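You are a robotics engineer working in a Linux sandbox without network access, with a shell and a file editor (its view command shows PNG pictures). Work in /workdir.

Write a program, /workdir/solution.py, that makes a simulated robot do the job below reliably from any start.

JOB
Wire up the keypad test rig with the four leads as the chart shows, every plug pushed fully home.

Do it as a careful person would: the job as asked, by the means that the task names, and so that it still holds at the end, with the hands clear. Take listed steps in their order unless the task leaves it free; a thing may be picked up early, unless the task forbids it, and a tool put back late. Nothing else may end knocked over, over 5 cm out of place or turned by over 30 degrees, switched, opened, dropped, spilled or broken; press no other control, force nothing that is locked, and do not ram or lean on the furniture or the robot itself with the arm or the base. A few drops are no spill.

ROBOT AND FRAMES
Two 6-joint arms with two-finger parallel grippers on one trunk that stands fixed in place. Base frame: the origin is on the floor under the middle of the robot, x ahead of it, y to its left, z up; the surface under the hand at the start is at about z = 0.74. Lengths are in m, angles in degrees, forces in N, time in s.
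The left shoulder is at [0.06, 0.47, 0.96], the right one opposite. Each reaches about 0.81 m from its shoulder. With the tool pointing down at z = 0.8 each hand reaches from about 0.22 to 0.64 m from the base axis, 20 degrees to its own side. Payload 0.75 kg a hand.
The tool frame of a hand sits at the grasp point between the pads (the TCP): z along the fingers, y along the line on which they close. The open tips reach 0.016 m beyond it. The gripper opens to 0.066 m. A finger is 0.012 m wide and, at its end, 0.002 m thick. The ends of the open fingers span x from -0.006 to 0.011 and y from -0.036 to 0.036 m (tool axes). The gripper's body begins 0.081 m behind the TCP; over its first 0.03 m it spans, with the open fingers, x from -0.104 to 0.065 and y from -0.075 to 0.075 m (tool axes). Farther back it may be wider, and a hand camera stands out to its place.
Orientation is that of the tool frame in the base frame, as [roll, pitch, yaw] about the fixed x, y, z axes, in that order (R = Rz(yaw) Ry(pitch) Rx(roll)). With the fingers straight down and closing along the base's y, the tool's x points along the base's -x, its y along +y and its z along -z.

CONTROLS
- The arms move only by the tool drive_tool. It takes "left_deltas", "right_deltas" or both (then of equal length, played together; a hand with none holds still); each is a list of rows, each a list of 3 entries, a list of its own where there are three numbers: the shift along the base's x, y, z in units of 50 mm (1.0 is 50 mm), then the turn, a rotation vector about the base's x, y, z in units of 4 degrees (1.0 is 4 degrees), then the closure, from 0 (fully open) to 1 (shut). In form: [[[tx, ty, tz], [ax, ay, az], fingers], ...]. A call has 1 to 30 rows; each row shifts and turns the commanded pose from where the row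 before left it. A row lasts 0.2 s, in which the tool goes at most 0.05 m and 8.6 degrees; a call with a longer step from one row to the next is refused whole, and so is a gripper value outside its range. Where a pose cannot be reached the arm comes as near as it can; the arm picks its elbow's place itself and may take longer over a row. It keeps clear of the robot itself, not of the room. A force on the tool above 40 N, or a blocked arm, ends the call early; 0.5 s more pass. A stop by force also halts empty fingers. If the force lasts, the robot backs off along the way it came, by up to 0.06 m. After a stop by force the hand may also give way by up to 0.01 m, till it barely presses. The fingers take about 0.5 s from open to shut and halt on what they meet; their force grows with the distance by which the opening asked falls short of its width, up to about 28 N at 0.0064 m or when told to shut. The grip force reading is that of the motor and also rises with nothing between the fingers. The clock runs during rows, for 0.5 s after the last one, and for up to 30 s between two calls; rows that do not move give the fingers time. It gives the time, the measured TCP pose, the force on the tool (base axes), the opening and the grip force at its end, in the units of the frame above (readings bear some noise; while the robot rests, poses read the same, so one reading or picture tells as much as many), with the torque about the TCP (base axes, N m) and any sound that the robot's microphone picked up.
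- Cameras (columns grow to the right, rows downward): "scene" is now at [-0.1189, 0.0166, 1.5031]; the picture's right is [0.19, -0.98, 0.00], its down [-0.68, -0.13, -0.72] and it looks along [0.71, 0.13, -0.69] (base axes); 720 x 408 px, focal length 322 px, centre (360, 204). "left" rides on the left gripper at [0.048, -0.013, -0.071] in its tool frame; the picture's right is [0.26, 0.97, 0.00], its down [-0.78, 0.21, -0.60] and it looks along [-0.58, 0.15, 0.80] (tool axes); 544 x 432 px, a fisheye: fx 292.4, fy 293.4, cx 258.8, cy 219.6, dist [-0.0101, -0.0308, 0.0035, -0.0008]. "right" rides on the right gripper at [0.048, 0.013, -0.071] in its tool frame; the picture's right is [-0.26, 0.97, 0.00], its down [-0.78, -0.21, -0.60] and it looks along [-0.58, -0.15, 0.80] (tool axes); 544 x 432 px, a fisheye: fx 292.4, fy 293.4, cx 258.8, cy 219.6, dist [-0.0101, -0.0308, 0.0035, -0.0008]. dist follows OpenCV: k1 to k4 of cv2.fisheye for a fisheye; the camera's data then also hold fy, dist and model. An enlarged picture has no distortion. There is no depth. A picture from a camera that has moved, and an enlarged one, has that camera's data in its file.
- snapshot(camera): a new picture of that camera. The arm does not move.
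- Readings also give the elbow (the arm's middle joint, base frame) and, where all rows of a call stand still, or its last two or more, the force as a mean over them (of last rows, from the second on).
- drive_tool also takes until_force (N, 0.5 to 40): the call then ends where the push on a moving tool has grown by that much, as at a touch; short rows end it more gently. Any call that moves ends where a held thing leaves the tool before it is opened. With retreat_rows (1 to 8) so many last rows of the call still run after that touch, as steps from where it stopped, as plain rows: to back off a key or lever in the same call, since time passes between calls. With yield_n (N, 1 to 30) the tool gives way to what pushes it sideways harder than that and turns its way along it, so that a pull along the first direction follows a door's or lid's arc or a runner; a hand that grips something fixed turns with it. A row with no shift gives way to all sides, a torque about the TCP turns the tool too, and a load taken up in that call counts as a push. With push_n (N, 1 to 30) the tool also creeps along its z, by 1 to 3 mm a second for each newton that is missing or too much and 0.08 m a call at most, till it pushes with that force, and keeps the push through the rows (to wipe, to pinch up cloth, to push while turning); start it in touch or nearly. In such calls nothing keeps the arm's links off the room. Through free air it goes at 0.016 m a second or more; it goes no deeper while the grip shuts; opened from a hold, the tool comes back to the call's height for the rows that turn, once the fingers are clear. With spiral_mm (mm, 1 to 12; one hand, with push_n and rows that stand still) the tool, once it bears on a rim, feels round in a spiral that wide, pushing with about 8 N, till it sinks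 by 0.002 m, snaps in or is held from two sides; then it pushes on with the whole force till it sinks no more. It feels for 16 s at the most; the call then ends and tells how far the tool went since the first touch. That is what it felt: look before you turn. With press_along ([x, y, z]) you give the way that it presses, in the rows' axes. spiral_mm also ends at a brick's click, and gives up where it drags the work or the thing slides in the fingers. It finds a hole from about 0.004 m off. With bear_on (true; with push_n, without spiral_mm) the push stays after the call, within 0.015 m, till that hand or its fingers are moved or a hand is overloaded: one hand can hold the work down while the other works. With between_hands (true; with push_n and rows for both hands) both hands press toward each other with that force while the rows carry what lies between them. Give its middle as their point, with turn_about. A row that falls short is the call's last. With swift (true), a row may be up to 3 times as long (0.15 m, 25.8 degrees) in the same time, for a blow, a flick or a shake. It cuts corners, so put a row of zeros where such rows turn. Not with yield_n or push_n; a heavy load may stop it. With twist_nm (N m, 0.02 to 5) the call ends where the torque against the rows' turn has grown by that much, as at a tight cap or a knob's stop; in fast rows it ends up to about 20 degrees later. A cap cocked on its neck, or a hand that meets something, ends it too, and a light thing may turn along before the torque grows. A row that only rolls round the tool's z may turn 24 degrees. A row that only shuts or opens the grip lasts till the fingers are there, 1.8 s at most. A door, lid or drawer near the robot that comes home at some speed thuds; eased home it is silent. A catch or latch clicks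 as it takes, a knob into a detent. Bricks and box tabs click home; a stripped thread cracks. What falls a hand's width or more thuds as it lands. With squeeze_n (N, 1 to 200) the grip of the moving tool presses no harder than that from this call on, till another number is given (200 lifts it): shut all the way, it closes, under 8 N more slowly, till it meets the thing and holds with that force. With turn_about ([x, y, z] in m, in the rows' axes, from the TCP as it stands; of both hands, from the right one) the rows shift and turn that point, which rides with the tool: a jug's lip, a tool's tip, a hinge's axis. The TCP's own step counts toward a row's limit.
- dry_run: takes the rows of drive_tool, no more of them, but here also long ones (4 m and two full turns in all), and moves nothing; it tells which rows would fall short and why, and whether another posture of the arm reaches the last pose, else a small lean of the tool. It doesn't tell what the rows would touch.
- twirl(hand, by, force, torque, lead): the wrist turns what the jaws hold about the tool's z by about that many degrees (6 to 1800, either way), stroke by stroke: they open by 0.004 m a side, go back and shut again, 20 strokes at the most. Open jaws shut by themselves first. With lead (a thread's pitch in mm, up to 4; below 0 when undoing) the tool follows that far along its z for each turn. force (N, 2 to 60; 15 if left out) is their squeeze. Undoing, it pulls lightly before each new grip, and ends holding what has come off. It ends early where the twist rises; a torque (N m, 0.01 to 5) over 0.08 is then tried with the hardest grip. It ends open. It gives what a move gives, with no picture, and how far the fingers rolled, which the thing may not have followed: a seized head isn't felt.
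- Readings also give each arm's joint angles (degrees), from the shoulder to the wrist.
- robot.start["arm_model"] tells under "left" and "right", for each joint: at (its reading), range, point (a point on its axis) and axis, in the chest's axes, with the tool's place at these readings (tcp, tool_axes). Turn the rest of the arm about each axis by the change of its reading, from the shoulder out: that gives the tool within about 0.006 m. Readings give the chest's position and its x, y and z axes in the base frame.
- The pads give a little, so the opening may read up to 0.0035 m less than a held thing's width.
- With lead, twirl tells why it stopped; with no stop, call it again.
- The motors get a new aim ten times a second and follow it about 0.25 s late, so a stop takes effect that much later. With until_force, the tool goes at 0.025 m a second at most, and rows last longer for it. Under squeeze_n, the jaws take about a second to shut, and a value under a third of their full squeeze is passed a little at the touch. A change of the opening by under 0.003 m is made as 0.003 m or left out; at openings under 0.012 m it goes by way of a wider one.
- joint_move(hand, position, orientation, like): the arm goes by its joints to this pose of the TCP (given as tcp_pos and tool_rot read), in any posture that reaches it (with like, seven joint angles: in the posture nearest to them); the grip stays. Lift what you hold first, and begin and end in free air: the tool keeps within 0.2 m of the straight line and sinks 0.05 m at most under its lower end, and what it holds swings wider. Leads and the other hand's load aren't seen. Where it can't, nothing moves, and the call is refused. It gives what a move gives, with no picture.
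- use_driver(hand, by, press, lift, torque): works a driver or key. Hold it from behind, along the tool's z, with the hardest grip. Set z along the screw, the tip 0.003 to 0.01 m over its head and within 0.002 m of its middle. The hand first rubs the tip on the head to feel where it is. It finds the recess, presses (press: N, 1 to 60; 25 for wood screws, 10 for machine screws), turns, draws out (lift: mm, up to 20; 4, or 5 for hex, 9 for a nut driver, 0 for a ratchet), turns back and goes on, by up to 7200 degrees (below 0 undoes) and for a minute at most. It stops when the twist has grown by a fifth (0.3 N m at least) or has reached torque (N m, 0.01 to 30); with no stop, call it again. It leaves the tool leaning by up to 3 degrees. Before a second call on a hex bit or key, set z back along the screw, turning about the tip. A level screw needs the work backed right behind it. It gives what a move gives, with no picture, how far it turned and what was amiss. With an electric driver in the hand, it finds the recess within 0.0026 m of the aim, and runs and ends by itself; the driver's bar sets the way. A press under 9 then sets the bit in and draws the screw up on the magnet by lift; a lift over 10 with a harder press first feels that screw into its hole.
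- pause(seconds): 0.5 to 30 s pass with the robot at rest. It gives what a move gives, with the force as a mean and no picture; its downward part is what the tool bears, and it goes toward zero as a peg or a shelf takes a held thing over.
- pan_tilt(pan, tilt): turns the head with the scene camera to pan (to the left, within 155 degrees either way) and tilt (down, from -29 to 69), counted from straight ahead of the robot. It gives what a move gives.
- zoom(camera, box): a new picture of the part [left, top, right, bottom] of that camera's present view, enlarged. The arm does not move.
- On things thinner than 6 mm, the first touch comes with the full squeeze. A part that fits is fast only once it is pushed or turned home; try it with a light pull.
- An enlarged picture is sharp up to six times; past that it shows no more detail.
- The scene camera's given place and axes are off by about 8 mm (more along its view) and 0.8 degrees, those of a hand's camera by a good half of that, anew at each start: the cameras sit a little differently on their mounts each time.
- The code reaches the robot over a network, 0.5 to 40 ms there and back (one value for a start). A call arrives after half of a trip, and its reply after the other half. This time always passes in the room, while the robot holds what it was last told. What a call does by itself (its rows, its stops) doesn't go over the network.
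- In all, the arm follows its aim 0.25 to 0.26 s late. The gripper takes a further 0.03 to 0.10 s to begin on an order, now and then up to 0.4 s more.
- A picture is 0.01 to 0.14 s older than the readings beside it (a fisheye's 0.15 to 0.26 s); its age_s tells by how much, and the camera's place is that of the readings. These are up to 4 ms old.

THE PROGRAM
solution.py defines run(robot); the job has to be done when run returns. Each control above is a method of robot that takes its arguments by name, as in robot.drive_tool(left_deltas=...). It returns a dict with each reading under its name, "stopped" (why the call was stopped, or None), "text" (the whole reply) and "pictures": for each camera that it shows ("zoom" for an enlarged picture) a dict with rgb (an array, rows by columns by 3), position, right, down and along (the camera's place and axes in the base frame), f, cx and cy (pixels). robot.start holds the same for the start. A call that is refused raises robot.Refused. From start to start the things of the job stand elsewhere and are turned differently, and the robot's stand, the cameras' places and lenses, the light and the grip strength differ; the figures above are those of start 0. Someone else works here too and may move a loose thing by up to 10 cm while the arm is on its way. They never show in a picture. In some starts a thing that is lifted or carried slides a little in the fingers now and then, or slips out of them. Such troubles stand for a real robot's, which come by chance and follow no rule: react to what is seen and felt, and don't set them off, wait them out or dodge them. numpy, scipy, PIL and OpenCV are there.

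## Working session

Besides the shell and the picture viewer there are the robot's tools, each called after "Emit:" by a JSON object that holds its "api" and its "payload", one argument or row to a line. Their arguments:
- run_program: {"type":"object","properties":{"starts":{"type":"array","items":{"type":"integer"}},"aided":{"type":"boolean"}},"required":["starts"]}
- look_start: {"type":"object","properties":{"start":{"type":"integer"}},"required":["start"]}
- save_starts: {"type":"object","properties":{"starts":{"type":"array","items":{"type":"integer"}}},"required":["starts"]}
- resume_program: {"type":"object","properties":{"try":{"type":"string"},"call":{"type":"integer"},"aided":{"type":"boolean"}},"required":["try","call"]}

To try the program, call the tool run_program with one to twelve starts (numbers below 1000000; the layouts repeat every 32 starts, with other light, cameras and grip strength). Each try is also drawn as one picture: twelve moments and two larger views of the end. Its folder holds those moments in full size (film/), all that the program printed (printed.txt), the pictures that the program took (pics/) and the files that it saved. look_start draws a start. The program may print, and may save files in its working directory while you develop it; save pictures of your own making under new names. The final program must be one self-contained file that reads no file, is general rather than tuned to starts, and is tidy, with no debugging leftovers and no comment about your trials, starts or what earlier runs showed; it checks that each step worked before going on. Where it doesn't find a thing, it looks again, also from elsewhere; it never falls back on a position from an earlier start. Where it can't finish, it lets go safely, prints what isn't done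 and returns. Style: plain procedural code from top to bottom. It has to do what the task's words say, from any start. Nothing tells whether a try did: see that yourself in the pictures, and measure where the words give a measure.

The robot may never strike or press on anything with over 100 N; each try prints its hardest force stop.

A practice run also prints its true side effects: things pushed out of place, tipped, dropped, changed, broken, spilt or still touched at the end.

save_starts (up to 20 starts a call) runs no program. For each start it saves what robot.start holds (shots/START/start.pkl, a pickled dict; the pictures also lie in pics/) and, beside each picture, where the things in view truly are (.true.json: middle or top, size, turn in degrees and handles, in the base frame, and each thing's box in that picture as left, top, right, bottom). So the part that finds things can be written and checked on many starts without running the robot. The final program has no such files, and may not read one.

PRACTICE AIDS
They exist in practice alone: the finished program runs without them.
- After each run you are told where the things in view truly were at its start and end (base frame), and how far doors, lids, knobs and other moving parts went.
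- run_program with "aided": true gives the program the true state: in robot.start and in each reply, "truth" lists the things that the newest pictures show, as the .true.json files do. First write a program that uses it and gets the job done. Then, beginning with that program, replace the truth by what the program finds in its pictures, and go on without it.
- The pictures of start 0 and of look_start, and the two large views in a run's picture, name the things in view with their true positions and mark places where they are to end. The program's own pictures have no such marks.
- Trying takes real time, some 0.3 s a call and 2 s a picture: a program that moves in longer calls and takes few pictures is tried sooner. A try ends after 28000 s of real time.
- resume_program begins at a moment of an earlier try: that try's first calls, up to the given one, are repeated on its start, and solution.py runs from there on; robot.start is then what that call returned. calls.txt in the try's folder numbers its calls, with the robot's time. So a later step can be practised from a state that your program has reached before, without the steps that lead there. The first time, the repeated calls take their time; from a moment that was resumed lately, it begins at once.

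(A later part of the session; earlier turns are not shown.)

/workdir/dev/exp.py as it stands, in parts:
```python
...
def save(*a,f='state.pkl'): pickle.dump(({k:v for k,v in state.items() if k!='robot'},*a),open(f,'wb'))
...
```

View /tmp/e.png

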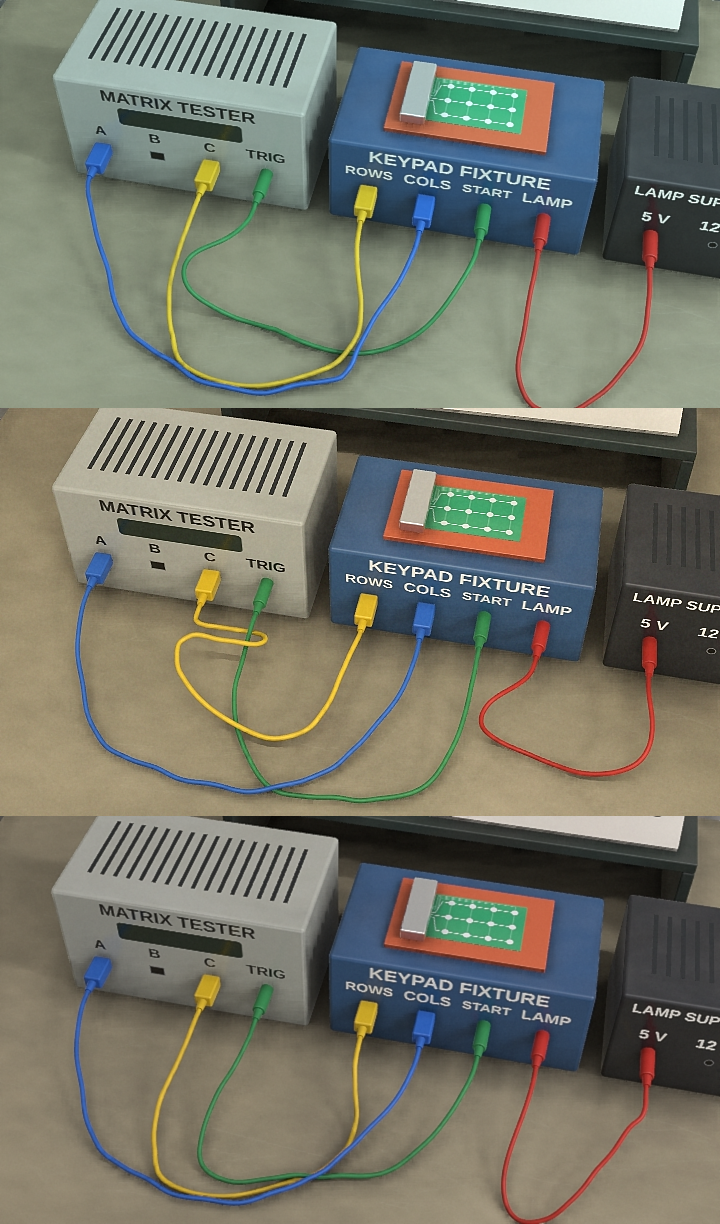

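Emit:
{"api": "run_program", "payload": {
  "starts": [256,257,258,259,261,262,263,264,266,267,268,269]
}}

```text
start 256: the program ran to its end; ended at 689 s after 517 calls; force stops 0; side effects: none; picture: runs/090_start256/film.png
truly, at the start (base frame, m): red lead middle [0.485, 0.048, 0.743]; red plug middle [0.476, 0.23, 0.746], turned 3.0 degrees; red plug middle [0.493, -0.133, 0.746], turned -177.0 degrees; yellow lead middle [0.424, 0.209, 0.743]; yellow plug middle [0.448, 0.446, 0.746], turned -6.0 degrees; yellow plug middle [0.4, -0.028, 0.746], turned 175.0 degrees; green lead middle [0.333, 0.155, 0.743]; green plug middle [0.33, 0.394, 0.746], turned 1.0 degrees; green plug middle [0.336, -0.084, 0.746], turned -179.0 degrees; blue lead middle [0.388, 0.122, 0.742]; blue plug middle [0.386, 0.395, 0.746], turned 0.0 degrees; blue plug middle [0.39, -0.151, 0.746], turned -179.0 degrees
truly, at the end (base frame, m): red lead middle [0.422, -0.039, 0.766]; red plug middle [0.511, -0.013, 0.785], turned -91.0 degrees; red plug middle [0.511, -0.104, 0.785], turned -91.0 degrees; yellow lead middle [0.391, 0.221, 0.761]; yellow plug middle [0.512, 0.289, 0.785], turned -90.0 degrees; yellow plug middle [0.513, 0.143, 0.785], turned -90.0 degrees; green lead middle [0.397, 0.148, 0.763]; green plug middle [0.513, 0.237, 0.785], turned -90.0 degrees; green plug middle [0.513, 0.039, 0.784], turned -89.0 degrees; blue lead middle [0.39, 0.244, 0.758]; blue plug middle [0.512, 0.393, 0.785], turned -90.0 degrees; blue plug middle [0.512, 0.091, 0.785], turned -90.0 degrees; top frame middle [0.46, -0.442, 0.761], turned -90.0 degrees; green membrane middle [0.46, -0.53, 0.757], turned -90.0 degrees; parts rest middle [0.46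, -0.53, 0.748], turned -90.0 degrees; blue dome sheet middle [0.46, -0.618, 0.759], turned -90.0 degrees

start 257: the program ran to its end; ended at 607 s after 457 calls; force stops 0; side effects: none; picture: runs/090_start257/film.png
truly, at the start (base frame, m): red lead middle [0.481, 0.034, 0.743]; red plug middle [0.464, 0.215, 0.746], turned 5.0 degrees; red plug middle [0.498, -0.147, 0.746], turned -175.0 degrees; yellow lead middle [0.432, 0.085, 0.743]; yellow plug middle [0.401, 0.321, 0.746], turned 7.0 degrees; yellow plug middle [0.463, -0.152, 0.746], turned -173.0 degrees; green lead middle [0.339, 0.102, 0.743]; green plug middle [0.332, 0.34, 0.746], turned 2.0 degrees; green plug middle [0.346, -0.137, 0.746], turned -178.0 degrees; blue lead middle [0.32, 0.206, 0.742]; blue plug middle [0.321, 0.48, 0.746], turned 0.0 degrees; blue plug middle [0.317, -0.067, 0.746], turned 180.0 degrees
truly, at the end (base frame, m): red lead middle [0.414, -0.046, 0.773]; red plug middle [0.51, -0.012, 0.785], turned -93.0 degrees; red plug middle [0.511, -0.104, 0.785], turned -90.0 degrees; yellow lead middle [0.391, 0.208, 0.762]; yellow plug middle [0.512, 0.289, 0.785], turned -90.0 degrees; yellow plug middle [0.512, 0.143, 0.785], turned -90.0 degrees; green lead middle [0.41, 0.171, 0.762]; green plug middle [0.513, 0.237, 0.785], turned -90.0 degrees; green plug middle [0.513, 0.04, 0.785], turned -92.0 degrees; blue lead middle [0.389, 0.243, 0.757]; blue plug middle [0.512, 0.393, 0.785], turned -90.0 degrees; blue plug middle [0.512, 0.091, 0.785], turned -90.0 degrees; top frame middle [0.46, -0.442, 0.761], turned -90.0 degrees; green membrane middle [0.46, -0.53, 0.757], turned -90.0 degrees; parts rest middle [0.46, -0.53, 0.748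], turned -90.0 degrees; blue dome sheet middle [0.46, -0.618, 0.759], turned -90.0 degrees

start 258: the program ran to its end; ended at 818 s after 565 calls; force stops 0; side effects: none; picture: runs/090_start258/film.png
truly, at the start (base frame, m): red lead middle [0.477, 0.123, 0.743]; red plug middle [0.455, 0.303, 0.746], turned 5.0 degrees; red plug middle [0.499, -0.057, 0.746], turned -173.0 degrees; yellow lead middle [0.463, 0.035, 0.744]; yellow plug middle [0.509, 0.269, 0.746], turned -9.0 degrees; yellow plug middle [0.435, -0.202, 0.746], turned 176.0 degrees; green lead middle [0.393, 0.116, 0.743]; green plug middle [0.355, 0.352, 0.746], turned 9.0 degrees; green plug middle [0.43, -0.12, 0.746], turned -171.0 degrees; blue lead middle [0.325, 0.058, 0.742]; blue plug middle [0.297, 0.33, 0.746], turned 6.0 degrees; blue plug middle [0.351, -0.214, 0.746], turned -174.0 degrees; top frame middle [0.46, -0.442, 0.761], turned -90.0 degrees
truly, at the end (base frame, m): red lead middle [0.456, -0.023, 0.764]; red plug middle [0.51, -0.012, 0.785], turned -94.0 degrees; red plug middle [0.511, -0.104, 0.785], turned -91.0 degrees; yellow lead middle [0.396, 0.212, 0.758]; yellow plug middle [0.512, 0.289, 0.785], turned -90.0 degrees; yellow plug middle [0.512, 0.143, 0.785], turned -90.0 degrees; green lead middle [0.4, 0.153, 0.761]; green plug middle [0.513, 0.237, 0.785], turned -90.0 degrees; green plug middle [0.513, 0.039, 0.785], turned -89.0 degrees; blue lead middle [0.389, 0.245, 0.758]; blue plug middle [0.512, 0.393, 0.784], turned -90.0 degrees; blue plug middle [0.512, 0.091, 0.784], turned -90.0 degrees; top frame middle [0.46, -0.442, 0.761], turned -90.0 degrees; green membrane middle [0.46, -0.53, 0.757], turned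 -90.0 degrees; parts rest middle [0.46, -0.53, 0.748], turned -90.0 degrees; blue dome sheet middle [0.46, -0.618, 0.759], turned -90.0 degrees

start 259: the program ran to its end; ended at 727 s after 539 calls; force stops 0; side effects: none; picture: runs/090_start259/film.png
truly, at the start (base frame, m): red lead middle [0.402, 0.269, 0.743]; red plug middle [0.395, 0.45, 0.746], turned 5.0 degrees; red plug middle [0.414, 0.088, 0.746], turned -170.0 degrees; yellow lead middle [0.422, 0.134, 0.743]; yellow plug middle [0.436, 0.372, 0.746], turned -4.0 degrees; yellow plug middle [0.41, -0.104, 0.746], turned 177.0 degrees; green lead middle [0.375, 0.142, 0.743]; green plug middle [0.372, 0.381, 0.746], turned 1.0 degrees; green plug middle [0.378, -0.097, 0.746], turned -179.0 degrees; blue lead middle [0.262, 0.185, 0.742]; blue plug middle [0.261, 0.459, 0.746], turned 0.0 degrees; blue plug middle [0.263, -0.088, 0.746], turned -180.0 degrees; top frame middle [0.41, -0.342, 0.761], turned -90.0 degrees
truly, at the end (base frame, m): red lead middle [0.389, 0.003, 0.77]; red plug middle [0.461, 0.087, 0.784], turned -89.0 degrees; red plug middle [0.461, -0.004, 0.785], turned -90.0 degrees; yellow lead middle [0.343, 0.321, 0.761]; yellow plug middle [0.462, 0.389, 0.784], turned -90.0 degrees; yellow plug middle [0.462, 0.243, 0.785], turned -90.0 degrees; green lead middle [0.346, 0.24, 0.76]; green plug middle [0.463, 0.337, 0.785], turned -90.0 degrees; green plug middle [0.463, 0.139, 0.785], turned -90.0 degrees; blue lead middle [0.337, 0.343, 0.759]; blue plug middle [0.462, 0.493, 0.785], turned -90.0 degrees; blue plug middle [0.462, 0.191, 0.785], turned -90.0 degrees; top frame middle [0.41, -0.342, 0.761], turned -90.0 degrees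; green membrane middle [0.41, -0.43, 0.757], turned -90.0 degrees; parts rest middle [0.41, -0.43, 0.748], turned -90.0 degrees; blue dome sheet middle [0.41, -0.518, 0.759], turned -90.0 degrees

start 261: the program ran to its end; ended at 625 s after 470 calls; force stops 0; side effects: none; picture: runs/090_start261/film.png
truly, at the start (base frame, m): red lead middle [0.416, 0.028, 0.743]; red plug middle [0.432, 0.209, 0.746], turned -5.0 degrees; red plug middle [0.401, -0.153, 0.746], turned 175.0 degrees; yellow lead middle [0.476, 0.072, 0.743]; yellow plug middle [0.49, 0.31, 0.746], turned -3.0 degrees; yellow plug middle [0.462, -0.166, 0.746], turned 177.0 degrees; green lead middle [0.364, 0.091, 0.743]; green plug middle [0.373, 0.33, 0.746], turned -2.0 degrees; green plug middle [0.356, -0.148, 0.746], turned 178.0 degrees; blue lead middle [0.281, 0.093, 0.742]; blue plug middle [0.264, 0.366, 0.746], turned 3.0 degrees; blue plug middle [0.297, -0.18, 0.746], turned -177.0 degrees
truly, at the end (base frame, m): red lead middle [0.416, -0.052, 0.765]; red plug middle [0.51, -0.012, 0.785], turned -93.0 degrees; red plug middle [0.511, -0.104, 0.785], turned -89.0 degrees; yellow lead middle [0.393, 0.199, 0.762]; yellow plug middle [0.512, 0.289, 0.785], turned -90.0 degrees; yellow plug middle [0.512, 0.143, 0.785], turned -90.0 degrees; green lead middle [0.405, 0.168, 0.762]; green plug middle [0.513, 0.237, 0.785], turned -90.0 degrees; green plug middle [0.513, 0.039, 0.785], turned -88.0 degrees; blue lead middle [0.388, 0.242, 0.761]; blue plug middle [0.512, 0.393, 0.785], turned -90.0 degrees; blue plug middle [0.512, 0.091, 0.785], turned -90.0 degrees; top frame middle [0.46, -0.442, 0.761], turned -90.0 degrees; green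 membrane middle [0.46, -0.53, 0.757], turned -90.0 degrees; parts rest middle [0.46, -0.53, 0.748], turned -90.0 degrees; blue dome sheet middle [0.46, -0.618, 0.759], turned -90.0 degrees

start 262: the program ran to its end; ended at 670 s after 492 calls; force stops 0; side effects: none; picture: runs/090_start262/film.png
truly, at the start (base frame, m): red lead middle [0.4, 0.056, 0.743]; red plug middle [0.372, 0.235, 0.746], turned 8.0 degrees; red plug middle [0.427, -0.123, 0.746], turned -173.0 degrees; yellow lead middle [0.4, 0.03, 0.744]; yellow plug middle [0.413, 0.259, 0.746], turned 21.0 degrees; yellow plug middle [0.388, -0.198, 0.746], turned -160.0 degrees; green lead middle [0.464, 0.115, 0.743]; green plug middle [0.441, 0.353, 0.746], turned 6.0 degrees; green plug middle [0.487, -0.123, 0.746], turned -174.0 degrees; blue lead middle [0.284, 0.054, 0.742]; blue plug middle [0.277, 0.328, 0.746], turned 1.0 degrees; blue plug middle [0.291, -0.219, 0.746], turned -179.0 degrees
truly, at the end (base frame, m): red lead middle [0.423, -0.032, 0.763]; red plug middle [0.51, -0.012, 0.784], turned -94.0 degrees; red plug middle [0.511, -0.103, 0.785], turned -92.0 degrees; yellow lead middle [0.393, 0.2, 0.762]; yellow plug middle [0.512, 0.289, 0.785], turned -90.0 degrees; yellow plug middle [0.512, 0.143, 0.785], turned -90.0 degrees; green lead middle [0.407, 0.172, 0.761]; green plug middle [0.513, 0.237, 0.785], turned -90.0 degrees; green plug middle [0.513, 0.039, 0.785], turned -89.0 degrees; blue lead middle [0.388, 0.243, 0.761]; blue plug middle [0.512, 0.393, 0.785], turned -90.0 degrees; blue plug middle [0.512, 0.091, 0.784], turned -90.0 degrees; top frame middle [0.46, -0.442, 0.761], turned -90.0 degrees; green membrane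 middle [0.46, -0.53, 0.757], turned -90.0 degrees; parts rest middle [0.46, -0.53, 0.748], turned -90.0 degrees; blue dome sheet middle [0.46, -0.618, 0.759], turned -90.0 degrees

start 263: the program ran to its end; ended at 1038 s after 714 calls; force stops 0; side effects: none; picture: runs/090_start263/film.png
truly, at the start (base frame, m): red lead middle [0.426, 0.088, 0.745]; red plug middle [0.406, 0.268, 0.746], turned 14.0 degrees; red plug middle [0.408, -0.09, 0.746], turned 166.0 degrees; yellow lead middle [0.394, 0.12, 0.743]; yellow plug middle [0.435, 0.354, 0.746], turned -5.0 degrees; yellow plug middle [0.365, -0.115, 0.746], turned 179.0 degrees; green lead middle [0.34, 0.111, 0.743]; green plug middle [0.385, 0.346, 0.746], turned -11.0 degrees; green plug middle [0.295, -0.124, 0.746], turned 169.0 degrees; blue lead middle [0.279, 0.27, 0.742]; blue plug middle [0.282, 0.544, 0.746], turned -1.0 degrees; blue plug middle [0.276, -0.003, 0.746], turned 179.0 degrees; top frame middle [0.41, -0.392, 0.761], turned -90.0 degrees
truly, at the end (base frame, m): red lead middle [0.377, -0.005, 0.804]; red plug middle [0.46, 0.037, 0.785], turned -90.0 degrees; red plug middle [0.46, -0.053, 0.785], turned 87.0 degrees; yellow lead middle [0.341, 0.266, 0.761]; yellow plug middle [0.462, 0.339, 0.785], turned -90.0 degrees; yellow plug middle [0.462, 0.193, 0.785], turned -90.0 degrees; green lead middle [0.348, 0.186, 0.76]; green plug middle [0.463, 0.287, 0.785], turned -90.0 degrees; green plug middle [0.463, 0.089, 0.785], turned -89.0 degrees; blue lead middle [0.34, 0.289, 0.758]; blue plug middle [0.462, 0.443, 0.785], turned -90.0 degrees; blue plug middle [0.462, 0.141, 0.785], turned -90.0 degrees; top frame middle [0.41, -0.392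, 0.761], turned -90.0 degrees; green membrane middle [0.41, -0.48, 0.757], turned -90.0 degrees; parts rest middle [0.41, -0.48, 0.748], turned -90.0 degrees; blue dome sheet middle [0.41, -0.568, 0.759], turned -90.0 degrees

start 264: the program ran to its end; ended at 744 s after 565 calls; force stops 0; side effects: none; picture: runs/090_start264/film.png
truly, at the start (base frame, m): red lead middle [0.461, 0.152, 0.743]; red plug middle [0.49, 0.331, 0.746], turned -9.0 degrees; red plug middle [0.431, -0.027, 0.746], turned 171.0 degrees; yellow lead middle [0.398, 0.156, 0.743]; yellow plug middle [0.418, 0.394, 0.746], turned -4.0 degrees; yellow plug middle [0.356, -0.077, 0.747], turned 162.0 degrees; green lead middle [0.34, 0.229, 0.746]; green plug middle [0.309, 0.462, 0.746], turned -161.0 degrees; green plug middle [0.335, -0.009, 0.746], turned 1.0 degrees; blue lead middle [0.367, 0.068, 0.742]; blue plug middle [0.31, 0.336, 0.746], turned 12.0 degrees; blue plug middle [0.419, -0.2, 0.746], turned -169.0 degrees; wiring chart middle [0.809, 0.15, 0.99], turned -90.0 degrees
truly, at the end (base frame, m): red lead middle [0.415, -0.002, 0.771]; red plug middle [0.51, -0.053, 0.785], turned -93.0 degrees; red plug middle [0.511, 0.038, 0.785], turned 90.0 degrees; yellow lead middle [0.394, 0.271, 0.759]; yellow plug middle [0.512, 0.339, 0.785], turned -90.0 degrees; yellow plug middle [0.512, 0.193, 0.785], turned -90.0 degrees; green lead middle [0.395, 0.191, 0.764]; green plug middle [0.513, 0.287, 0.785], turned 90.0 degrees; green plug middle [0.513, 0.089, 0.785], turned 90.0 degrees; blue lead middle [0.387, 0.295, 0.759]; blue plug middle [0.512, 0.443, 0.785], turned -89.0 degrees; blue plug middle [0.512, 0.141, 0.784], turned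 -90.0 degrees; top frame middle [0.46, -0.392, 0.761], turned -90.0 degrees; green membrane middle [0.46, -0.48, 0.757], turned -90.0 degrees; parts rest middle [0.46, -0.48, 0.748], turned -90.0 degrees; blue dome sheet middle [0.46, -0.568, 0.759], turned -90.0 degrees

start 266: the program ran to its end; ended at 725 s after 522 calls; force stops 0; side effects: none; picture: runs/090_start266/film.png
truly, at the start (base frame, m): red lead middle [0.445, 0.009, 0.743]; red plug middle [0.48, 0.187, 0.746], turned -5.0 degrees; red plug middle [0.416, -0.17, 0.746], turned 174.0 degrees; yellow lead middle [0.432, 0.051, 0.743]; yellow plug middle [0.405, 0.282, 0.746], turned -6.0 degrees; yellow plug middle [0.474, -0.181, 0.746], turned -175.0 degrees; green lead middle [0.424, 0.035, 0.745]; green plug middle [0.47, 0.268, 0.746], turned -1.0 degrees; green plug middle [0.357, -0.193, 0.746], turned 166.0 degrees; blue lead middle [0.279, -0.008, 0.742]; blue plug middle [0.291, 0.265, 0.746], turned -3.0 degrees; blue plug middle [0.265, -0.281, 0.746], turned 177.0 degrees
truly, at the end (base frame, m): red lead middle [0.423, -0.033, 0.763]; red plug middle [0.51, -0.012, 0.785], turned -94.0 degrees; red plug middle [0.511, -0.104, 0.785], turned -91.0 degrees; yellow lead middle [0.396, 0.232, 0.759]; yellow plug middle [0.512, 0.289, 0.785], turned -90.0 degrees; yellow plug middle [0.512, 0.143, 0.785], turned -90.0 degrees; green lead middle [0.396, 0.144, 0.762]; green plug middle [0.513, 0.237, 0.785], turned -90.0 degrees; green plug middle [0.513, 0.039, 0.785], turned -90.0 degrees; blue lead middle [0.389, 0.244, 0.76]; blue plug middle [0.512, 0.393, 0.785], turned -90.0 degrees; blue plug middle [0.512, 0.091, 0.784], turned -90.0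 degrees; top frame middle [0.46, -0.442, 0.761], turned -90.0 degrees; green membrane middle [0.46, -0.53, 0.757], turned -90.0 degrees; parts rest middle [0.46, -0.53, 0.748], turned -90.0 degrees; blue dome sheet middle [0.46, -0.618, 0.759], turned -90.0 degrees

start 267: the program ran to its end; ended at 687 s after 506 calls; force stops 0; side effects: none; picture: runs/090_start267/film.png
truly, at the start (base frame, m): red lead middle [0.431, 0.061, 0.743]; red plug middle [0.419, 0.242, 0.746], turned 4.0 degrees; red plug middle [0.443, -0.12, 0.746], turned -176.0 degrees; yellow lead middle [0.353, 0.029, 0.743]; yellow plug middle [0.36, 0.268, 0.746], turned -2.0 degrees; yellow plug middle [0.346, -0.209, 0.746], turned 178.0 degrees; green lead middle [0.312, 0.136, 0.743]; green plug middle [0.306, 0.373, 0.746], turned -5.0 degrees; green plug middle [0.339, -0.102, 0.746], turned -176.0 degrees; blue lead middle [0.281, 0.036, 0.742]; blue plug middle [0.274, 0.31, 0.746], turned 2.0 degrees; blue plug middle [0.292, -0.238, 0.746], turned -178.0 degrees
truly, at the end (base frame, m): red lead middle [0.366, -0.051, 0.766]; red plug middle [0.46, -0.103, 0.785], turned -93.0 degrees; red plug middle [0.461, -0.013, 0.785], turned -91.0 degrees; yellow lead middle [0.345, 0.194, 0.761]; yellow plug middle [0.462, 0.289, 0.785], turned -90.0 degrees; yellow plug middle [0.462, 0.143, 0.785], turned -90.0 degrees; green lead middle [0.351, 0.163, 0.761]; green plug middle [0.463, 0.237, 0.785], turned -90.0 degrees; green plug middle [0.463, 0.039, 0.785], turned -90.0 degrees; blue lead middle [0.339, 0.242, 0.76]; blue plug middle [0.462, 0.393, 0.785], turned -90.0 degrees; blue plug middle [0.462, 0.091, 0.784], turned -90.0 degrees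; top frame middle [0.41, -0.442, 0.761], turned -90.0 degrees; green membrane middle [0.41, -0.53, 0.757], turned -90.0 degrees; parts rest middle [0.41, -0.53, 0.748], turned -90.0 degrees; blue dome sheet middle [0.41, -0.618, 0.759], turned -90.0 degrees

start 268: the program ran to its end; ended at 649 s after 496 calls; force stops 0; side effects: none; picture: runs/090_start268/film.png
truly, at the start (base frame, m): red lead middle [0.415, -0.013, 0.743]; red plug middle [0.392, 0.167, 0.746], turned 13.0 degrees; red plug middle [0.415, -0.194, 0.746], turned 179.0 degrees; yellow lead middle [0.37, 0.017, 0.743]; yellow plug middle [0.389, 0.255, 0.746], turned -5.0 degrees; yellow plug middle [0.351, -0.22, 0.746], turned 175.0 degrees; green lead middle [0.443, 0.025, 0.743]; green plug middle [0.422, 0.263, 0.746], turned 6.0 degrees; green plug middle [0.463, -0.213, 0.746], turned -175.0 degrees; blue lead middle [0.332, 0.172, 0.742]; blue plug middle [0.375, 0.442, 0.746], turned -9.0 degrees; blue plug middle [0.287, -0.098, 0.746], turned 171.0 degrees
truly, at the end (base frame, m): red lead middle [0.416, -0.046, 0.77]; red plug middle [0.51, -0.012, 0.785], turned -93.0 degrees; red plug middle [0.511, -0.104, 0.785], turned -90.0 degrees; yellow lead middle [0.393, 0.229, 0.763]; yellow plug middle [0.512, 0.289, 0.785], turned -90.0 degrees; yellow plug middle [0.512, 0.143, 0.785], turned -90.0 degrees; green lead middle [0.397, 0.145, 0.76]; green plug middle [0.513, 0.237, 0.785], turned -90.0 degrees; green plug middle [0.513, 0.039, 0.785], turned -90.0 degrees; blue lead middle [0.39, 0.25, 0.759]; blue plug middle [0.512, 0.393, 0.785], turned -90.0 degrees; blue plug middle [0.512, 0.091, 0.785], turned -90.0 degrees; top frame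 middle [0.46, -0.442, 0.761], turned -90.0 degrees; green membrane middle [0.46, -0.53, 0.757], turned -90.0 degrees; parts rest middle [0.46, -0.53, 0.748], turned -90.0 degrees; blue dome sheet middle [0.46, -0.618, 0.759], turned -90.0 degrees

start 269: the program ran to its end; ended at 666 s after 497 calls; force stops 0; side effects: none; picture: runs/090_start269/film.png
truly, at the start (base frame, m): red lead middle [0.419, 0.175, 0.743]; red plug middle [0.425, 0.357, 0.746], turned -2.0 degrees; red plug middle [0.413, -0.006, 0.746], turned 178.0 degrees; yellow lead middle [0.329, 0.189, 0.743]; yellow plug middle [0.322, 0.426, 0.746], turned 3.0 degrees; yellow plug middle [0.345, -0.047, 0.747], turned -168.0 degrees; green lead middle [0.38, 0.179, 0.743]; green plug middle [0.375, 0.418, 0.746], turned 1.0 degrees; green plug middle [0.384, -0.06, 0.746], turned -179.0 degrees; blue lead middle [0.343, 0.072, 0.742]; blue plug middle [0.361, 0.345, 0.746], turned -1.0 degrees; blue plug middle [0.319, -0.199, 0.746], turned 175.0 degrees; wiring chart middle [0.763, 0.103, 0.99], turned -91.0 degrees
truly, at the end (base frame, m): red lead middle [0.368, -0.043, 0.772]; red plug middle [0.46, -0.103, 0.785], turned -92.0 degrees; red plug middle [0.461, -0.013, 0.785], turned -95.0 degrees; yellow lead middle [0.347, 0.239, 0.76]; yellow plug middle [0.462, 0.289, 0.785], turned -90.0 degrees; yellow plug middle [0.462, 0.143, 0.784], turned -90.0 degrees; green lead middle [0.372, 0.189, 0.761]; green plug middle [0.462, 0.237, 0.785], turned -89.0 degrees; green plug middle [0.463, 0.04, 0.785], turned -91.0 degrees; blue lead middle [0.348, 0.258, 0.757]; blue plug middle [0.462, 0.393, 0.785], turned -90.0 degrees; blue plug middle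 [0.462, 0.091, 0.784], turned -90.0 degrees; top frame middle [0.41, -0.442, 0.761], turned -90.0 degrees; green membrane middle [0.41, -0.53, 0.757], turned -90.0 degrees; parts rest middle [0.41, -0.53, 0.748], turned -90.0 degrees; blue dome sheet middle [0.41, -0.618, 0.759], turned -90.0 degrees
```

```bash
cd /workdir/runs; cat 090_*/printed.txt | head; ls 090_start263; head -c 1200 090_start263/calls.txt; echo; grep -il "thud" 089_*/*.txt 090_*/*.txt | head; python - <<'E'
from PIL import Image, ImageDraw
import glob
ds=sorted(glob.glob('090_start*'))
m=Image.new('RGB',(3*600,4*340))
for k,d in enumerate(ds):
    i=Image.open(sorted(glob.glob(d+'/pics/*.png'))[-1]).convert('RGB').resize((600,340))
    ImageDraw.Draw(i).text((4,4),d,fill='white')
    m.paste(i,(k%3*600,k//3*340))
m.save('/tmp/e.png')
E
```

```text
calls.txt
film
film.png
pics
printed.txt
solution.py
1 2.9 s drive_tool
2 5.5 s drive_tool
3 6.8 s pan_tilt
4 6.8 s snapshot
5 6.8 s zoom
6 6.9 s zoom
7 6.9 s zoom
8 7.4 s zoom
9 7.6 s zoom
10 9.7 s drive_tool
11 9.7 s zoom
12 12.1 s drive_tool
13 12.1 s zoom
14 13.8 s drive_tool
15 13.8 s zoom
16 15.8 s drive_tool
17 15.8 s zoom
18 17.3 s drive_tool
19 17.3 s zoom
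20 19.8 s drive_tool
21 19.8 s zoom
22 21.3 s drive_tool
23 21.3 s zoom
24 23.4 s drive_tool
25 23.4 s zoom
26 24.9 s drive_tool
27 24.9 s zoom
28 26.6 s drive_tool
29 26.6 s zoom
30 28.2 s drive_tool
31 28.2 s zoom
32 29.8 s drive_tool
33 29.8 s zoom
34 31.4 s drive_tool
35 31.4 s zoom
36 33.1 s drive_tool
37 33.1 s zoom
38 34.6 s drive_tool
39 34.6 s zoom
40 36.7 s drive_tool
41 36.7 s zoom
42 38.2 s drive_tool
43 38.2 s zoom
44 40.5 s drive_tool
45 44.6 s drive_tool
46 44.6 s zoom
47 44.6 s zoom
48 51.7 s drive_tool
49 53.4 s drive_tool
50 53.4 s zoom
51 54.8 s drive_tool
52 54.8 s zoom
53 56.1 s drive_tool
54 57.2 s drive_tool
55 59.1 s drive_tool
56 61.0 s drive_tool
57 61.0 s zoom
58 62.3 s drive_tool
59 64.2 s drive_tool
60 65.0 s drive_tool
61 66.3 s drive_tool
62 67.8 s drive_tool
63 72.3 s drive_tool
64 76.8 s drive_tool
65 78.3 s drive_tool
66 79.7 s drive_tool
```

View /tmp/e.png

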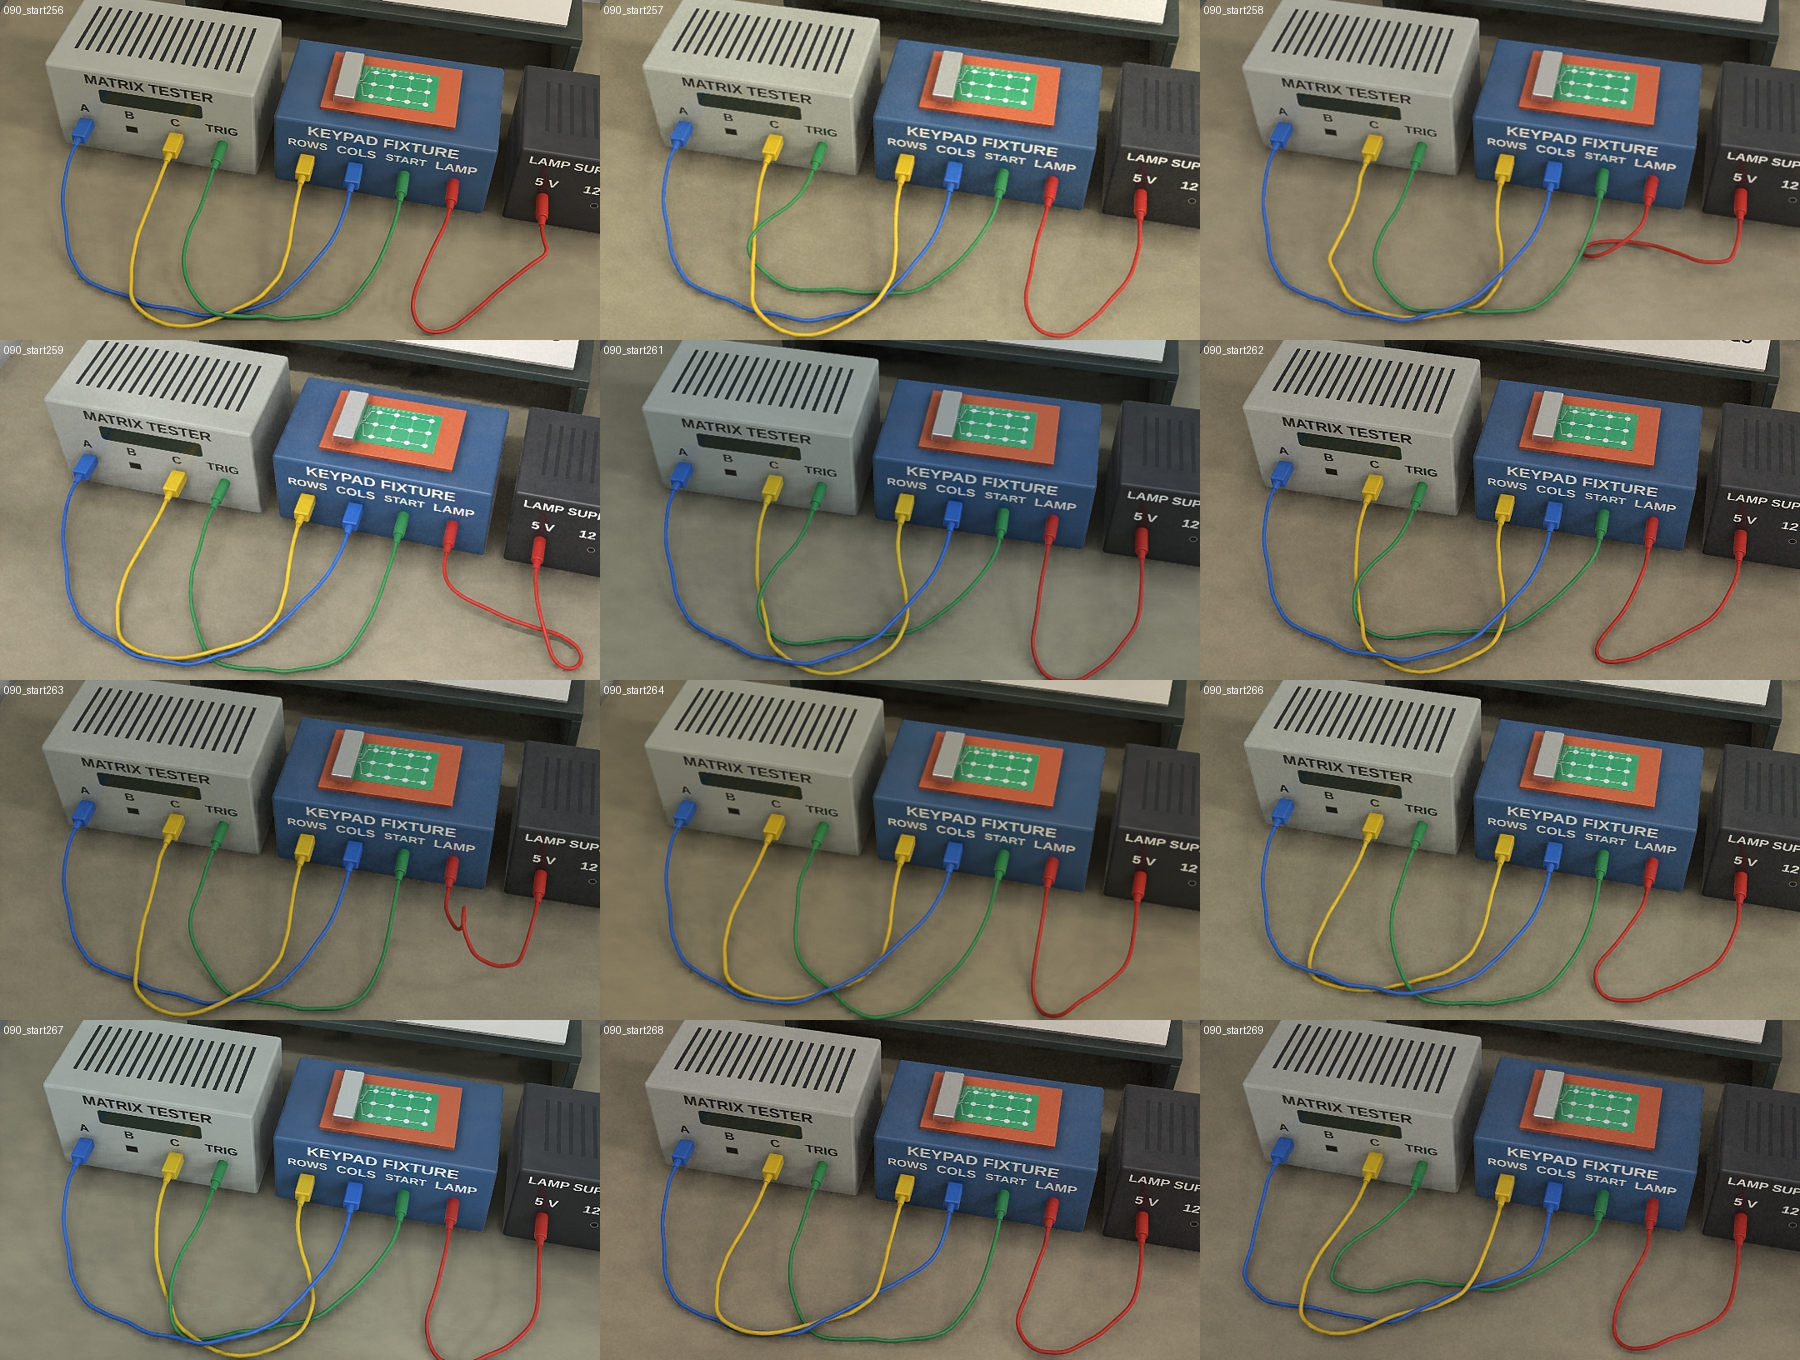

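Emit:
{"api": "run_program", "payload": {
  "starts": [270,271,272,277,281,285,286,287]
}}

```text
start 270: the program ran to its end; ended at 623 s after 465 calls; force stops 0; side effects: none; picture: runs/091_start270/film.png
truly, at the start (base frame, m): red lead middle [0.405, 0.157, 0.744]; red plug middle [0.393, 0.337, 0.746], turned 8.0 degrees; red plug middle [0.383, -0.022, 0.746], turned 170.0 degrees; yellow lead middle [0.402, 0.087, 0.743]; yellow plug middle [0.361, 0.32, 0.746], turned 5.0 degrees; yellow plug middle [0.444, -0.146, 0.746], turned -170.0 degrees; green lead middle [0.341, 0.271, 0.743]; green plug middle [0.363, 0.509, 0.746], turned -5.0 degrees; green plug middle [0.324, 0.033, 0.746], turned 175.0 degrees; blue lead middle [0.239, 0.213, 0.742]; blue plug middle [0.225, 0.486, 0.746], turned 3.0 degrees; blue plug middle [0.253, -0.061, 0.746], turned -177.0 degrees
truly, at the end (base frame, m): red lead middle [0.365, 0.049, 0.769]; red plug middle [0.461, 0.087, 0.785], turned -90.0 degrees; red plug middle [0.461, -0.004, 0.785], turned 92.0 degrees; yellow lead middle [0.343, 0.302, 0.762]; yellow plug middle [0.462, 0.389, 0.785], turned -90.0 degrees; yellow plug middle [0.462, 0.243, 0.785], turned -90.0 degrees; green lead middle [0.358, 0.272, 0.763]; green plug middle [0.463, 0.337, 0.785], turned -90.0 degrees; green plug middle [0.463, 0.139, 0.785], turned -83.0 degrees; blue lead middle [0.338, 0.344, 0.761]; blue plug middle [0.462, 0.493, 0.785], turned -90.0 degrees; blue plug middle [0.462, 0.191, 0.785], turned -90.0 degrees; top frame middle [0.41, -0.342, 0.761], turned -90.0 degrees; green membrane middle [0.41, -0.43, 0.757], turned -90.0 degrees; parts rest middle [0.41, -0.43, 0.748],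 turned -90.0 degrees; blue dome sheet middle [0.41, -0.518, 0.759], turned -90.0 degrees

start 271: the program ran to its end; ended at 658 s after 489 calls; force stops 0; side effects: none; picture: runs/091_start271/film.png
truly, at the start (base frame, m): red lead middle [0.491, 0.059, 0.743]; red plug middle [0.503, 0.24, 0.746], turned -7.0 degrees; red plug middle [0.495, -0.123, 0.746], turned -176.0 degrees; yellow lead middle [0.385, 0.192, 0.743]; yellow plug middle [0.37, 0.43, 0.746], turned 3.0 degrees; yellow plug middle [0.399, -0.046, 0.746], turned -177.0 degrees; green lead middle [0.447, 0.074, 0.743]; green plug middle [0.484, 0.31, 0.746], turned -8.0 degrees; green plug middle [0.411, -0.162, 0.746], turned 171.0 degrees; blue lead middle [0.342, 0.228, 0.742]; blue plug middle [0.35, 0.501, 0.746], turned -2.0 degrees; blue plug middle [0.333, -0.046, 0.746], turned 178.0 degrees
truly, at the end (base frame, m): red lead middle [0.415, -0.054, 0.767]; red plug middle [0.51, -0.012, 0.784], turned -93.0 degrees; red plug middle [0.51, -0.104, 0.785], turned -88.0 degrees; yellow lead middle [0.392, 0.227, 0.762]; yellow plug middle [0.512, 0.29, 0.785], turned -92.0 degrees; yellow plug middle [0.512, 0.143, 0.784], turned -90.0 degrees; green lead middle [0.397, 0.149, 0.76]; green plug middle [0.513, 0.237, 0.785], turned -90.0 degrees; green plug middle [0.513, 0.039, 0.785], turned -91.0 degrees; blue lead middle [0.389, 0.242, 0.759]; blue plug middle [0.512, 0.393, 0.784], turned -90.0 degrees; blue plug middle [0.512, 0.091, 0.785], turned -90.0 degrees; top frame middle [0.46, -0.442, 0.761], turned -90.0 degrees; green membrane middle [0.46, -0.53, 0.757], turned -90.0 degrees; parts rest middle [0.46, -0.53, 0.748], turned -90.0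 degrees; blue dome sheet middle [0.46, -0.618, 0.759], turned -90.0 degrees

start 272: the program ran to its end; ended at 798 s after 583 calls; force stops 1, the hardest at 40 N; side effects: none; picture: runs/091_start272/film.png
truly, at the start (base frame, m): red lead middle [0.5, 0.081, 0.743]; red plug middle [0.501, 0.262, 0.746], turned 0.0 degrees; red plug middle [0.5, -0.101, 0.746], turned 180.0 degrees; yellow lead middle [0.44, 0.14, 0.743]; yellow plug middle [0.483, 0.375, 0.746], turned -10.0 degrees; yellow plug middle [0.397, -0.094, 0.746], turned 168.0 degrees; green lead middle [0.385, 0.063, 0.745]; green plug middle [0.316, 0.284, 0.746], turned 26.0 degrees; green plug middle [0.359, -0.163, 0.746], turned 160.0 degrees; blue lead middle [0.374, 0.186, 0.742]; blue plug middle [0.398, 0.442, 0.746], turned -3.0 degrees; blue plug middle [0.301, -0.058, 0.746], turned -178.0 degrees
truly, at the end (base frame, m): red lead middle [0.417, -0.054, 0.764]; red plug middle [0.511, -0.013, 0.785], turned -90.0 degrees; red plug middle [0.511, -0.104, 0.785], turned -90.0 degrees; yellow lead middle [0.393, 0.223, 0.761]; yellow plug middle [0.512, 0.289, 0.785], turned -90.0 degrees; yellow plug middle [0.512, 0.143, 0.785], turned -90.0 degrees; green lead middle [0.403, 0.161, 0.764]; green plug middle [0.513, 0.237, 0.785], turned -90.0 degrees; green plug middle [0.513, 0.039, 0.785], turned -85.0 degrees; blue lead middle [0.391, 0.235, 0.758]; blue plug middle [0.512, 0.393, 0.785], turned -90.0 degrees; blue plug middle [0.512, 0.091, 0.785], turned -90.0 degrees; top frame middle [0.46, -0.442, 0.761], turned -90.0 degrees; green membrane middle [0.46, -0.53, 0.757], turned -90.0 degrees; parts rest middle [0.46, -0.53, 0.748],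 turned -90.0 degrees; blue dome sheet middle [0.46, -0.618, 0.759], turned -90.0 degrees

start 277: the program ran to its end; ended at 623 s after 472 calls; force stops 0; side effects: none; picture: runs/091_start277/film.png
truly, at the start (base frame, m): red lead middle [0.45, 0.118, 0.743]; red plug middle [0.462, 0.3, 0.746], turned -4.0 degrees; red plug middle [0.437, -0.063, 0.746], turned 176.0 degrees; yellow lead middle [0.372, 0.051, 0.743]; yellow plug middle [0.393, 0.289, 0.746], turned -5.0 degrees; yellow plug middle [0.351, -0.186, 0.746], turned 175.0 degrees; green lead middle [0.35, 0.227, 0.743]; green plug middle [0.336, 0.466, 0.746], turned 4.0 degrees; green plug middle [0.343, -0.011, 0.746], turned 170.0 degrees; blue lead middle [0.307, 0.085, 0.742]; blue plug middle [0.311, 0.358, 0.746], turned -1.0 degrees; blue plug middle [0.301, -0.189, 0.746], turned 179.0 degrees
truly, at the end (base frame, m): red lead middle [0.416, -0.006, 0.769]; red plug middle [0.51, -0.053, 0.785], turned -90.0 degrees; red plug middle [0.511, 0.037, 0.785], turned -87.0 degrees; yellow lead middle [0.393, 0.26, 0.76]; yellow plug middle [0.512, 0.339, 0.785], turned -90.0 degrees; yellow plug middle [0.512, 0.193, 0.785], turned -90.0 degrees; green lead middle [0.411, 0.224, 0.762]; green plug middle [0.513, 0.287, 0.785], turned -90.0 degrees; green plug middle [0.513, 0.089, 0.785], turned -89.0 degrees; blue lead middle [0.387, 0.293, 0.759]; blue plug middle [0.512, 0.443, 0.785], turned -90.0 degrees; blue plug middle [0.512, 0.141, 0.784], turned -90.0 degrees; top frame middle [0.46, -0.392, 0.761], turned -90.0 degrees; green membrane middle [0.46, -0.48, 0.757], turned -90.0 degrees; parts rest middle [0.46, -0.48, 0.748], turned -90.0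 degrees; blue dome sheet middle [0.46, -0.568, 0.759], turned -90.0 degrees

start 281: the program ran to its end; ended at 704 s after 517 calls; force stops 0; side effects: none; picture: runs/091_start281/film.png
truly, at the start (base frame, m): red lead middle [0.432, 0.234, 0.744]; red plug middle [0.41, 0.414, 0.746], turned 12.0 degrees; red plug middle [0.442, 0.052, 0.746], turned -177.0 degrees; yellow lead middle [0.407, 0.282, 0.743]; yellow plug middle [0.458, 0.514, 0.746], turned -14.0 degrees; yellow plug middle [0.34, 0.055, 0.746], turned 165.0 degrees; green lead middle [0.38, 0.181, 0.746]; green plug middle [0.371, 0.419, 0.746], turned -180.0 degrees; green plug middle [0.394, -0.057, 0.746], turned 1.0 degrees; blue lead middle [0.304, 0.106, 0.742]; blue plug middle [0.265, 0.377, 0.746], turned 8.0 degrees; blue plug middle [0.341, -0.165, 0.746], turned -172.0 degrees; wiring chart middle [0.762, 0.151, 0.99], turned -90.0 degrees
truly, at the end (base frame, m): red lead middle [0.398, -0.05, 0.772]; red plug middle [0.461, 0.037, 0.785], turned -90.0 degrees; red plug middle [0.46, -0.053, 0.785], turned -23.0 degrees; yellow lead middle [0.353, 0.246, 0.761]; yellow plug middle [0.462, 0.339, 0.785], turned -92.0 degrees; yellow plug middle [0.462, 0.193, 0.785], turned -90.0 degrees; green lead middle [0.349, 0.209, 0.763]; green plug middle [0.463, 0.287, 0.785], turned 90.0 degrees; green plug middle [0.463, 0.089, 0.785], turned 90.0 degrees; blue lead middle [0.339, 0.292, 0.759]; blue plug middle [0.462, 0.443, 0.785], turned -90.0 degrees; blue plug middle [0.462, 0.141, 0.784], turned -90.0 degrees; top frame middle [0.41, -0.392, 0.761], turned -90.0 degrees; green membrane middle [0.41, -0.48, 0.757], turned -90.0 degrees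; parts rest middle [0.41, -0.48, 0.748], turned -90.0 degrees; blue dome sheet middle [0.41, -0.568, 0.759], turned -90.0 degrees

start 285: the program ran to its end; ended at 816 s after 584 calls; force stops 0; side effects: none; picture: runs/091_start285/film.png
truly, at the start (base frame, m): red lead middle [0.452, 0.099, 0.743]; red plug middle [0.476, 0.28, 0.746], turned -4.0 degrees; red plug middle [0.42, -0.079, 0.746], turned 170.0 degrees; yellow lead middle [0.492, 0.185, 0.743]; yellow plug middle [0.499, 0.424, 0.746], turned -2.0 degrees; yellow plug middle [0.485, -0.053, 0.746], turned 178.0 degrees; green lead middle [0.352, 0.2, 0.743]; green plug middle [0.361, 0.438, 0.746], turned 0.0 degrees; green plug middle [0.355, -0.036, 0.746], turned -167.0 degrees; blue lead middle [0.384, -0.003, 0.742]; blue plug middle [0.326, 0.253, 0.746], turned -7.0 degrees; blue plug middle [0.444, -0.265, 0.746], turned -167.0 degrees
truly, at the end (base frame, m): red lead middle [0.415, -0.053, 0.768]; red plug middle [0.51, -0.012, 0.785], turned -89.0 degrees; red plug middle [0.511, -0.104, 0.785], turned -89.0 degrees; yellow lead middle [0.389, 0.227, 0.771]; yellow plug middle [0.512, 0.289, 0.785], turned -90.0 degrees; yellow plug middle [0.512, 0.143, 0.785], turned -90.0 degrees; green lead middle [0.413, 0.175, 0.762]; green plug middle [0.513, 0.237, 0.785], turned -90.0 degrees; green plug middle [0.513, 0.039, 0.785], turned -89.0 degrees; blue lead middle [0.39, 0.243, 0.757]; blue plug middle [0.512, 0.393, 0.785], turned -90.0 degrees; blue plug middle [0.512, 0.091, 0.785], turned -90.0 degrees; top frame middle [0.46, -0.442, 0.761], turned -90.0 degrees; green membrane middle [0.46, -0.53, 0.757], turned -90.0 degrees; parts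 rest middle [0.46, -0.53, 0.748], turned -90.0 degrees; blue dome sheet middle [0.46, -0.618, 0.759], turned -90.0 degrees

start 286: the program ran to its end; ended at 635 s after 488 calls; force stops 0; side effects: none; picture: runs/091_start286/film.png
truly, at the start (base frame, m): red lead middle [0.435, 0.029, 0.743]; red plug middle [0.44, 0.211, 0.746], turned -2.0 degrees; red plug middle [0.43, -0.153, 0.746], turned 178.0 degrees; yellow lead middle [0.426, 0.174, 0.743]; yellow plug middle [0.435, 0.412, 0.746], turned -2.0 degrees; yellow plug middle [0.416, -0.064, 0.746], turned 178.0 degrees; green lead middle [0.482, 0.153, 0.743]; green plug middle [0.482, 0.392, 0.746], turned 0.0 degrees; green plug middle [0.482, -0.086, 0.746], turned 180.0 degrees; blue lead middle [0.292, 0.091, 0.742]; blue plug middle [0.28, 0.364, 0.746], turned 2.0 degrees; blue plug middle [0.303, -0.183, 0.746], turned -178.0 degrees
truly, at the end (base frame, m): red lead middle [0.415, -0.052, 0.766]; red plug middle [0.511, -0.013, 0.785], turned -90.0 degrees; red plug middle [0.511, -0.104, 0.785], turned -90.0 degrees; yellow lead middle [0.396, 0.192, 0.761]; yellow plug middle [0.512, 0.289, 0.785], turned -90.0 degrees; yellow plug middle [0.512, 0.143, 0.785], turned -90.0 degrees; green lead middle [0.401, 0.162, 0.762]; green plug middle [0.513, 0.237, 0.785], turned -90.0 degrees; green plug middle [0.513, 0.039, 0.785], turned -90.0 degrees; blue lead middle [0.389, 0.242, 0.76]; blue plug middle [0.512, 0.393, 0.785], turned -90.0 degrees; blue plug middle [0.512, 0.091, 0.785], turned -90.0 degrees; top frame middle [0.46, -0.442, 0.761], turned -90.0 degrees; green membrane middle [0.46, -0.53, 0.757], turned -90.0 degrees; parts rest middle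 [0.46, -0.53, 0.748], turned -90.0 degrees; blue dome sheet middle [0.46, -0.618, 0.759], turned -90.0 degrees

start 287: the program ran to its end; ended at 624 s after 473 calls; force stops 0; side effects: none; picture: runs/091_start287/film.png
truly, at the start (base frame, m): red lead middle [0.42, 0.125, 0.743]; red plug middle [0.438, 0.306, 0.746], turned -6.0 degrees; red plug middle [0.402, -0.056, 0.746], turned 174.0 degrees; yellow lead middle [0.371, 0.159, 0.743]; yellow plug middle [0.38, 0.397, 0.746], turned -2.0 degrees; yellow plug middle [0.361, -0.079, 0.746], turned 178.0 degrees; green lead middle [0.275, -0.006, 0.743]; green plug middle [0.305, 0.231, 0.746], turned -7.0 degrees; green plug middle [0.245, -0.243, 0.746], turned 173.0 degrees; blue lead middle [0.278, 0.163, 0.742]; blue plug middle [0.315, 0.434, 0.746], turned -8.0 degrees; blue plug middle [0.24, -0.108, 0.746], turned 172.0 degrees; wiring chart middle [0.759, 0.1, 0.99], turned -90.0 degrees
truly, at the end (base frame, m): red lead middle [0.365, -0.054, 0.769]; red plug middle [0.46, -0.103, 0.785], turned -92.0 degrees; red plug middle [0.461, -0.012, 0.785], turned -89.0 degrees; yellow lead middle [0.348, 0.222, 0.76]; yellow plug middle [0.462, 0.289, 0.785], turned -90.0 degrees; yellow plug middle [0.462, 0.143, 0.785], turned -90.0 degrees; green lead middle [0.385, 0.131, 0.775]; green plug middle [0.463, 0.237, 0.785], turned -90.0 degrees; green plug middle [0.463, 0.039, 0.785], turned 91.0 degrees; blue lead middle [0.34, 0.244, 0.757]; blue plug middle [0.462, 0.393, 0.785], turned -91.0 degrees; blue plug middle [0.462, 0.091, 0.785], turned -90.0 degrees; top frame middle [0.41, -0.442, 0.761], turned -90.0 degrees; green membrane middle [0.41, -0.53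, 0.757], turned -90.0 degrees; parts rest middle [0.41, -0.53, 0.748], turned -90.0 degrees; blue dome sheet middle [0.41, -0.618, 0.759], turned -90.0 degrees
```

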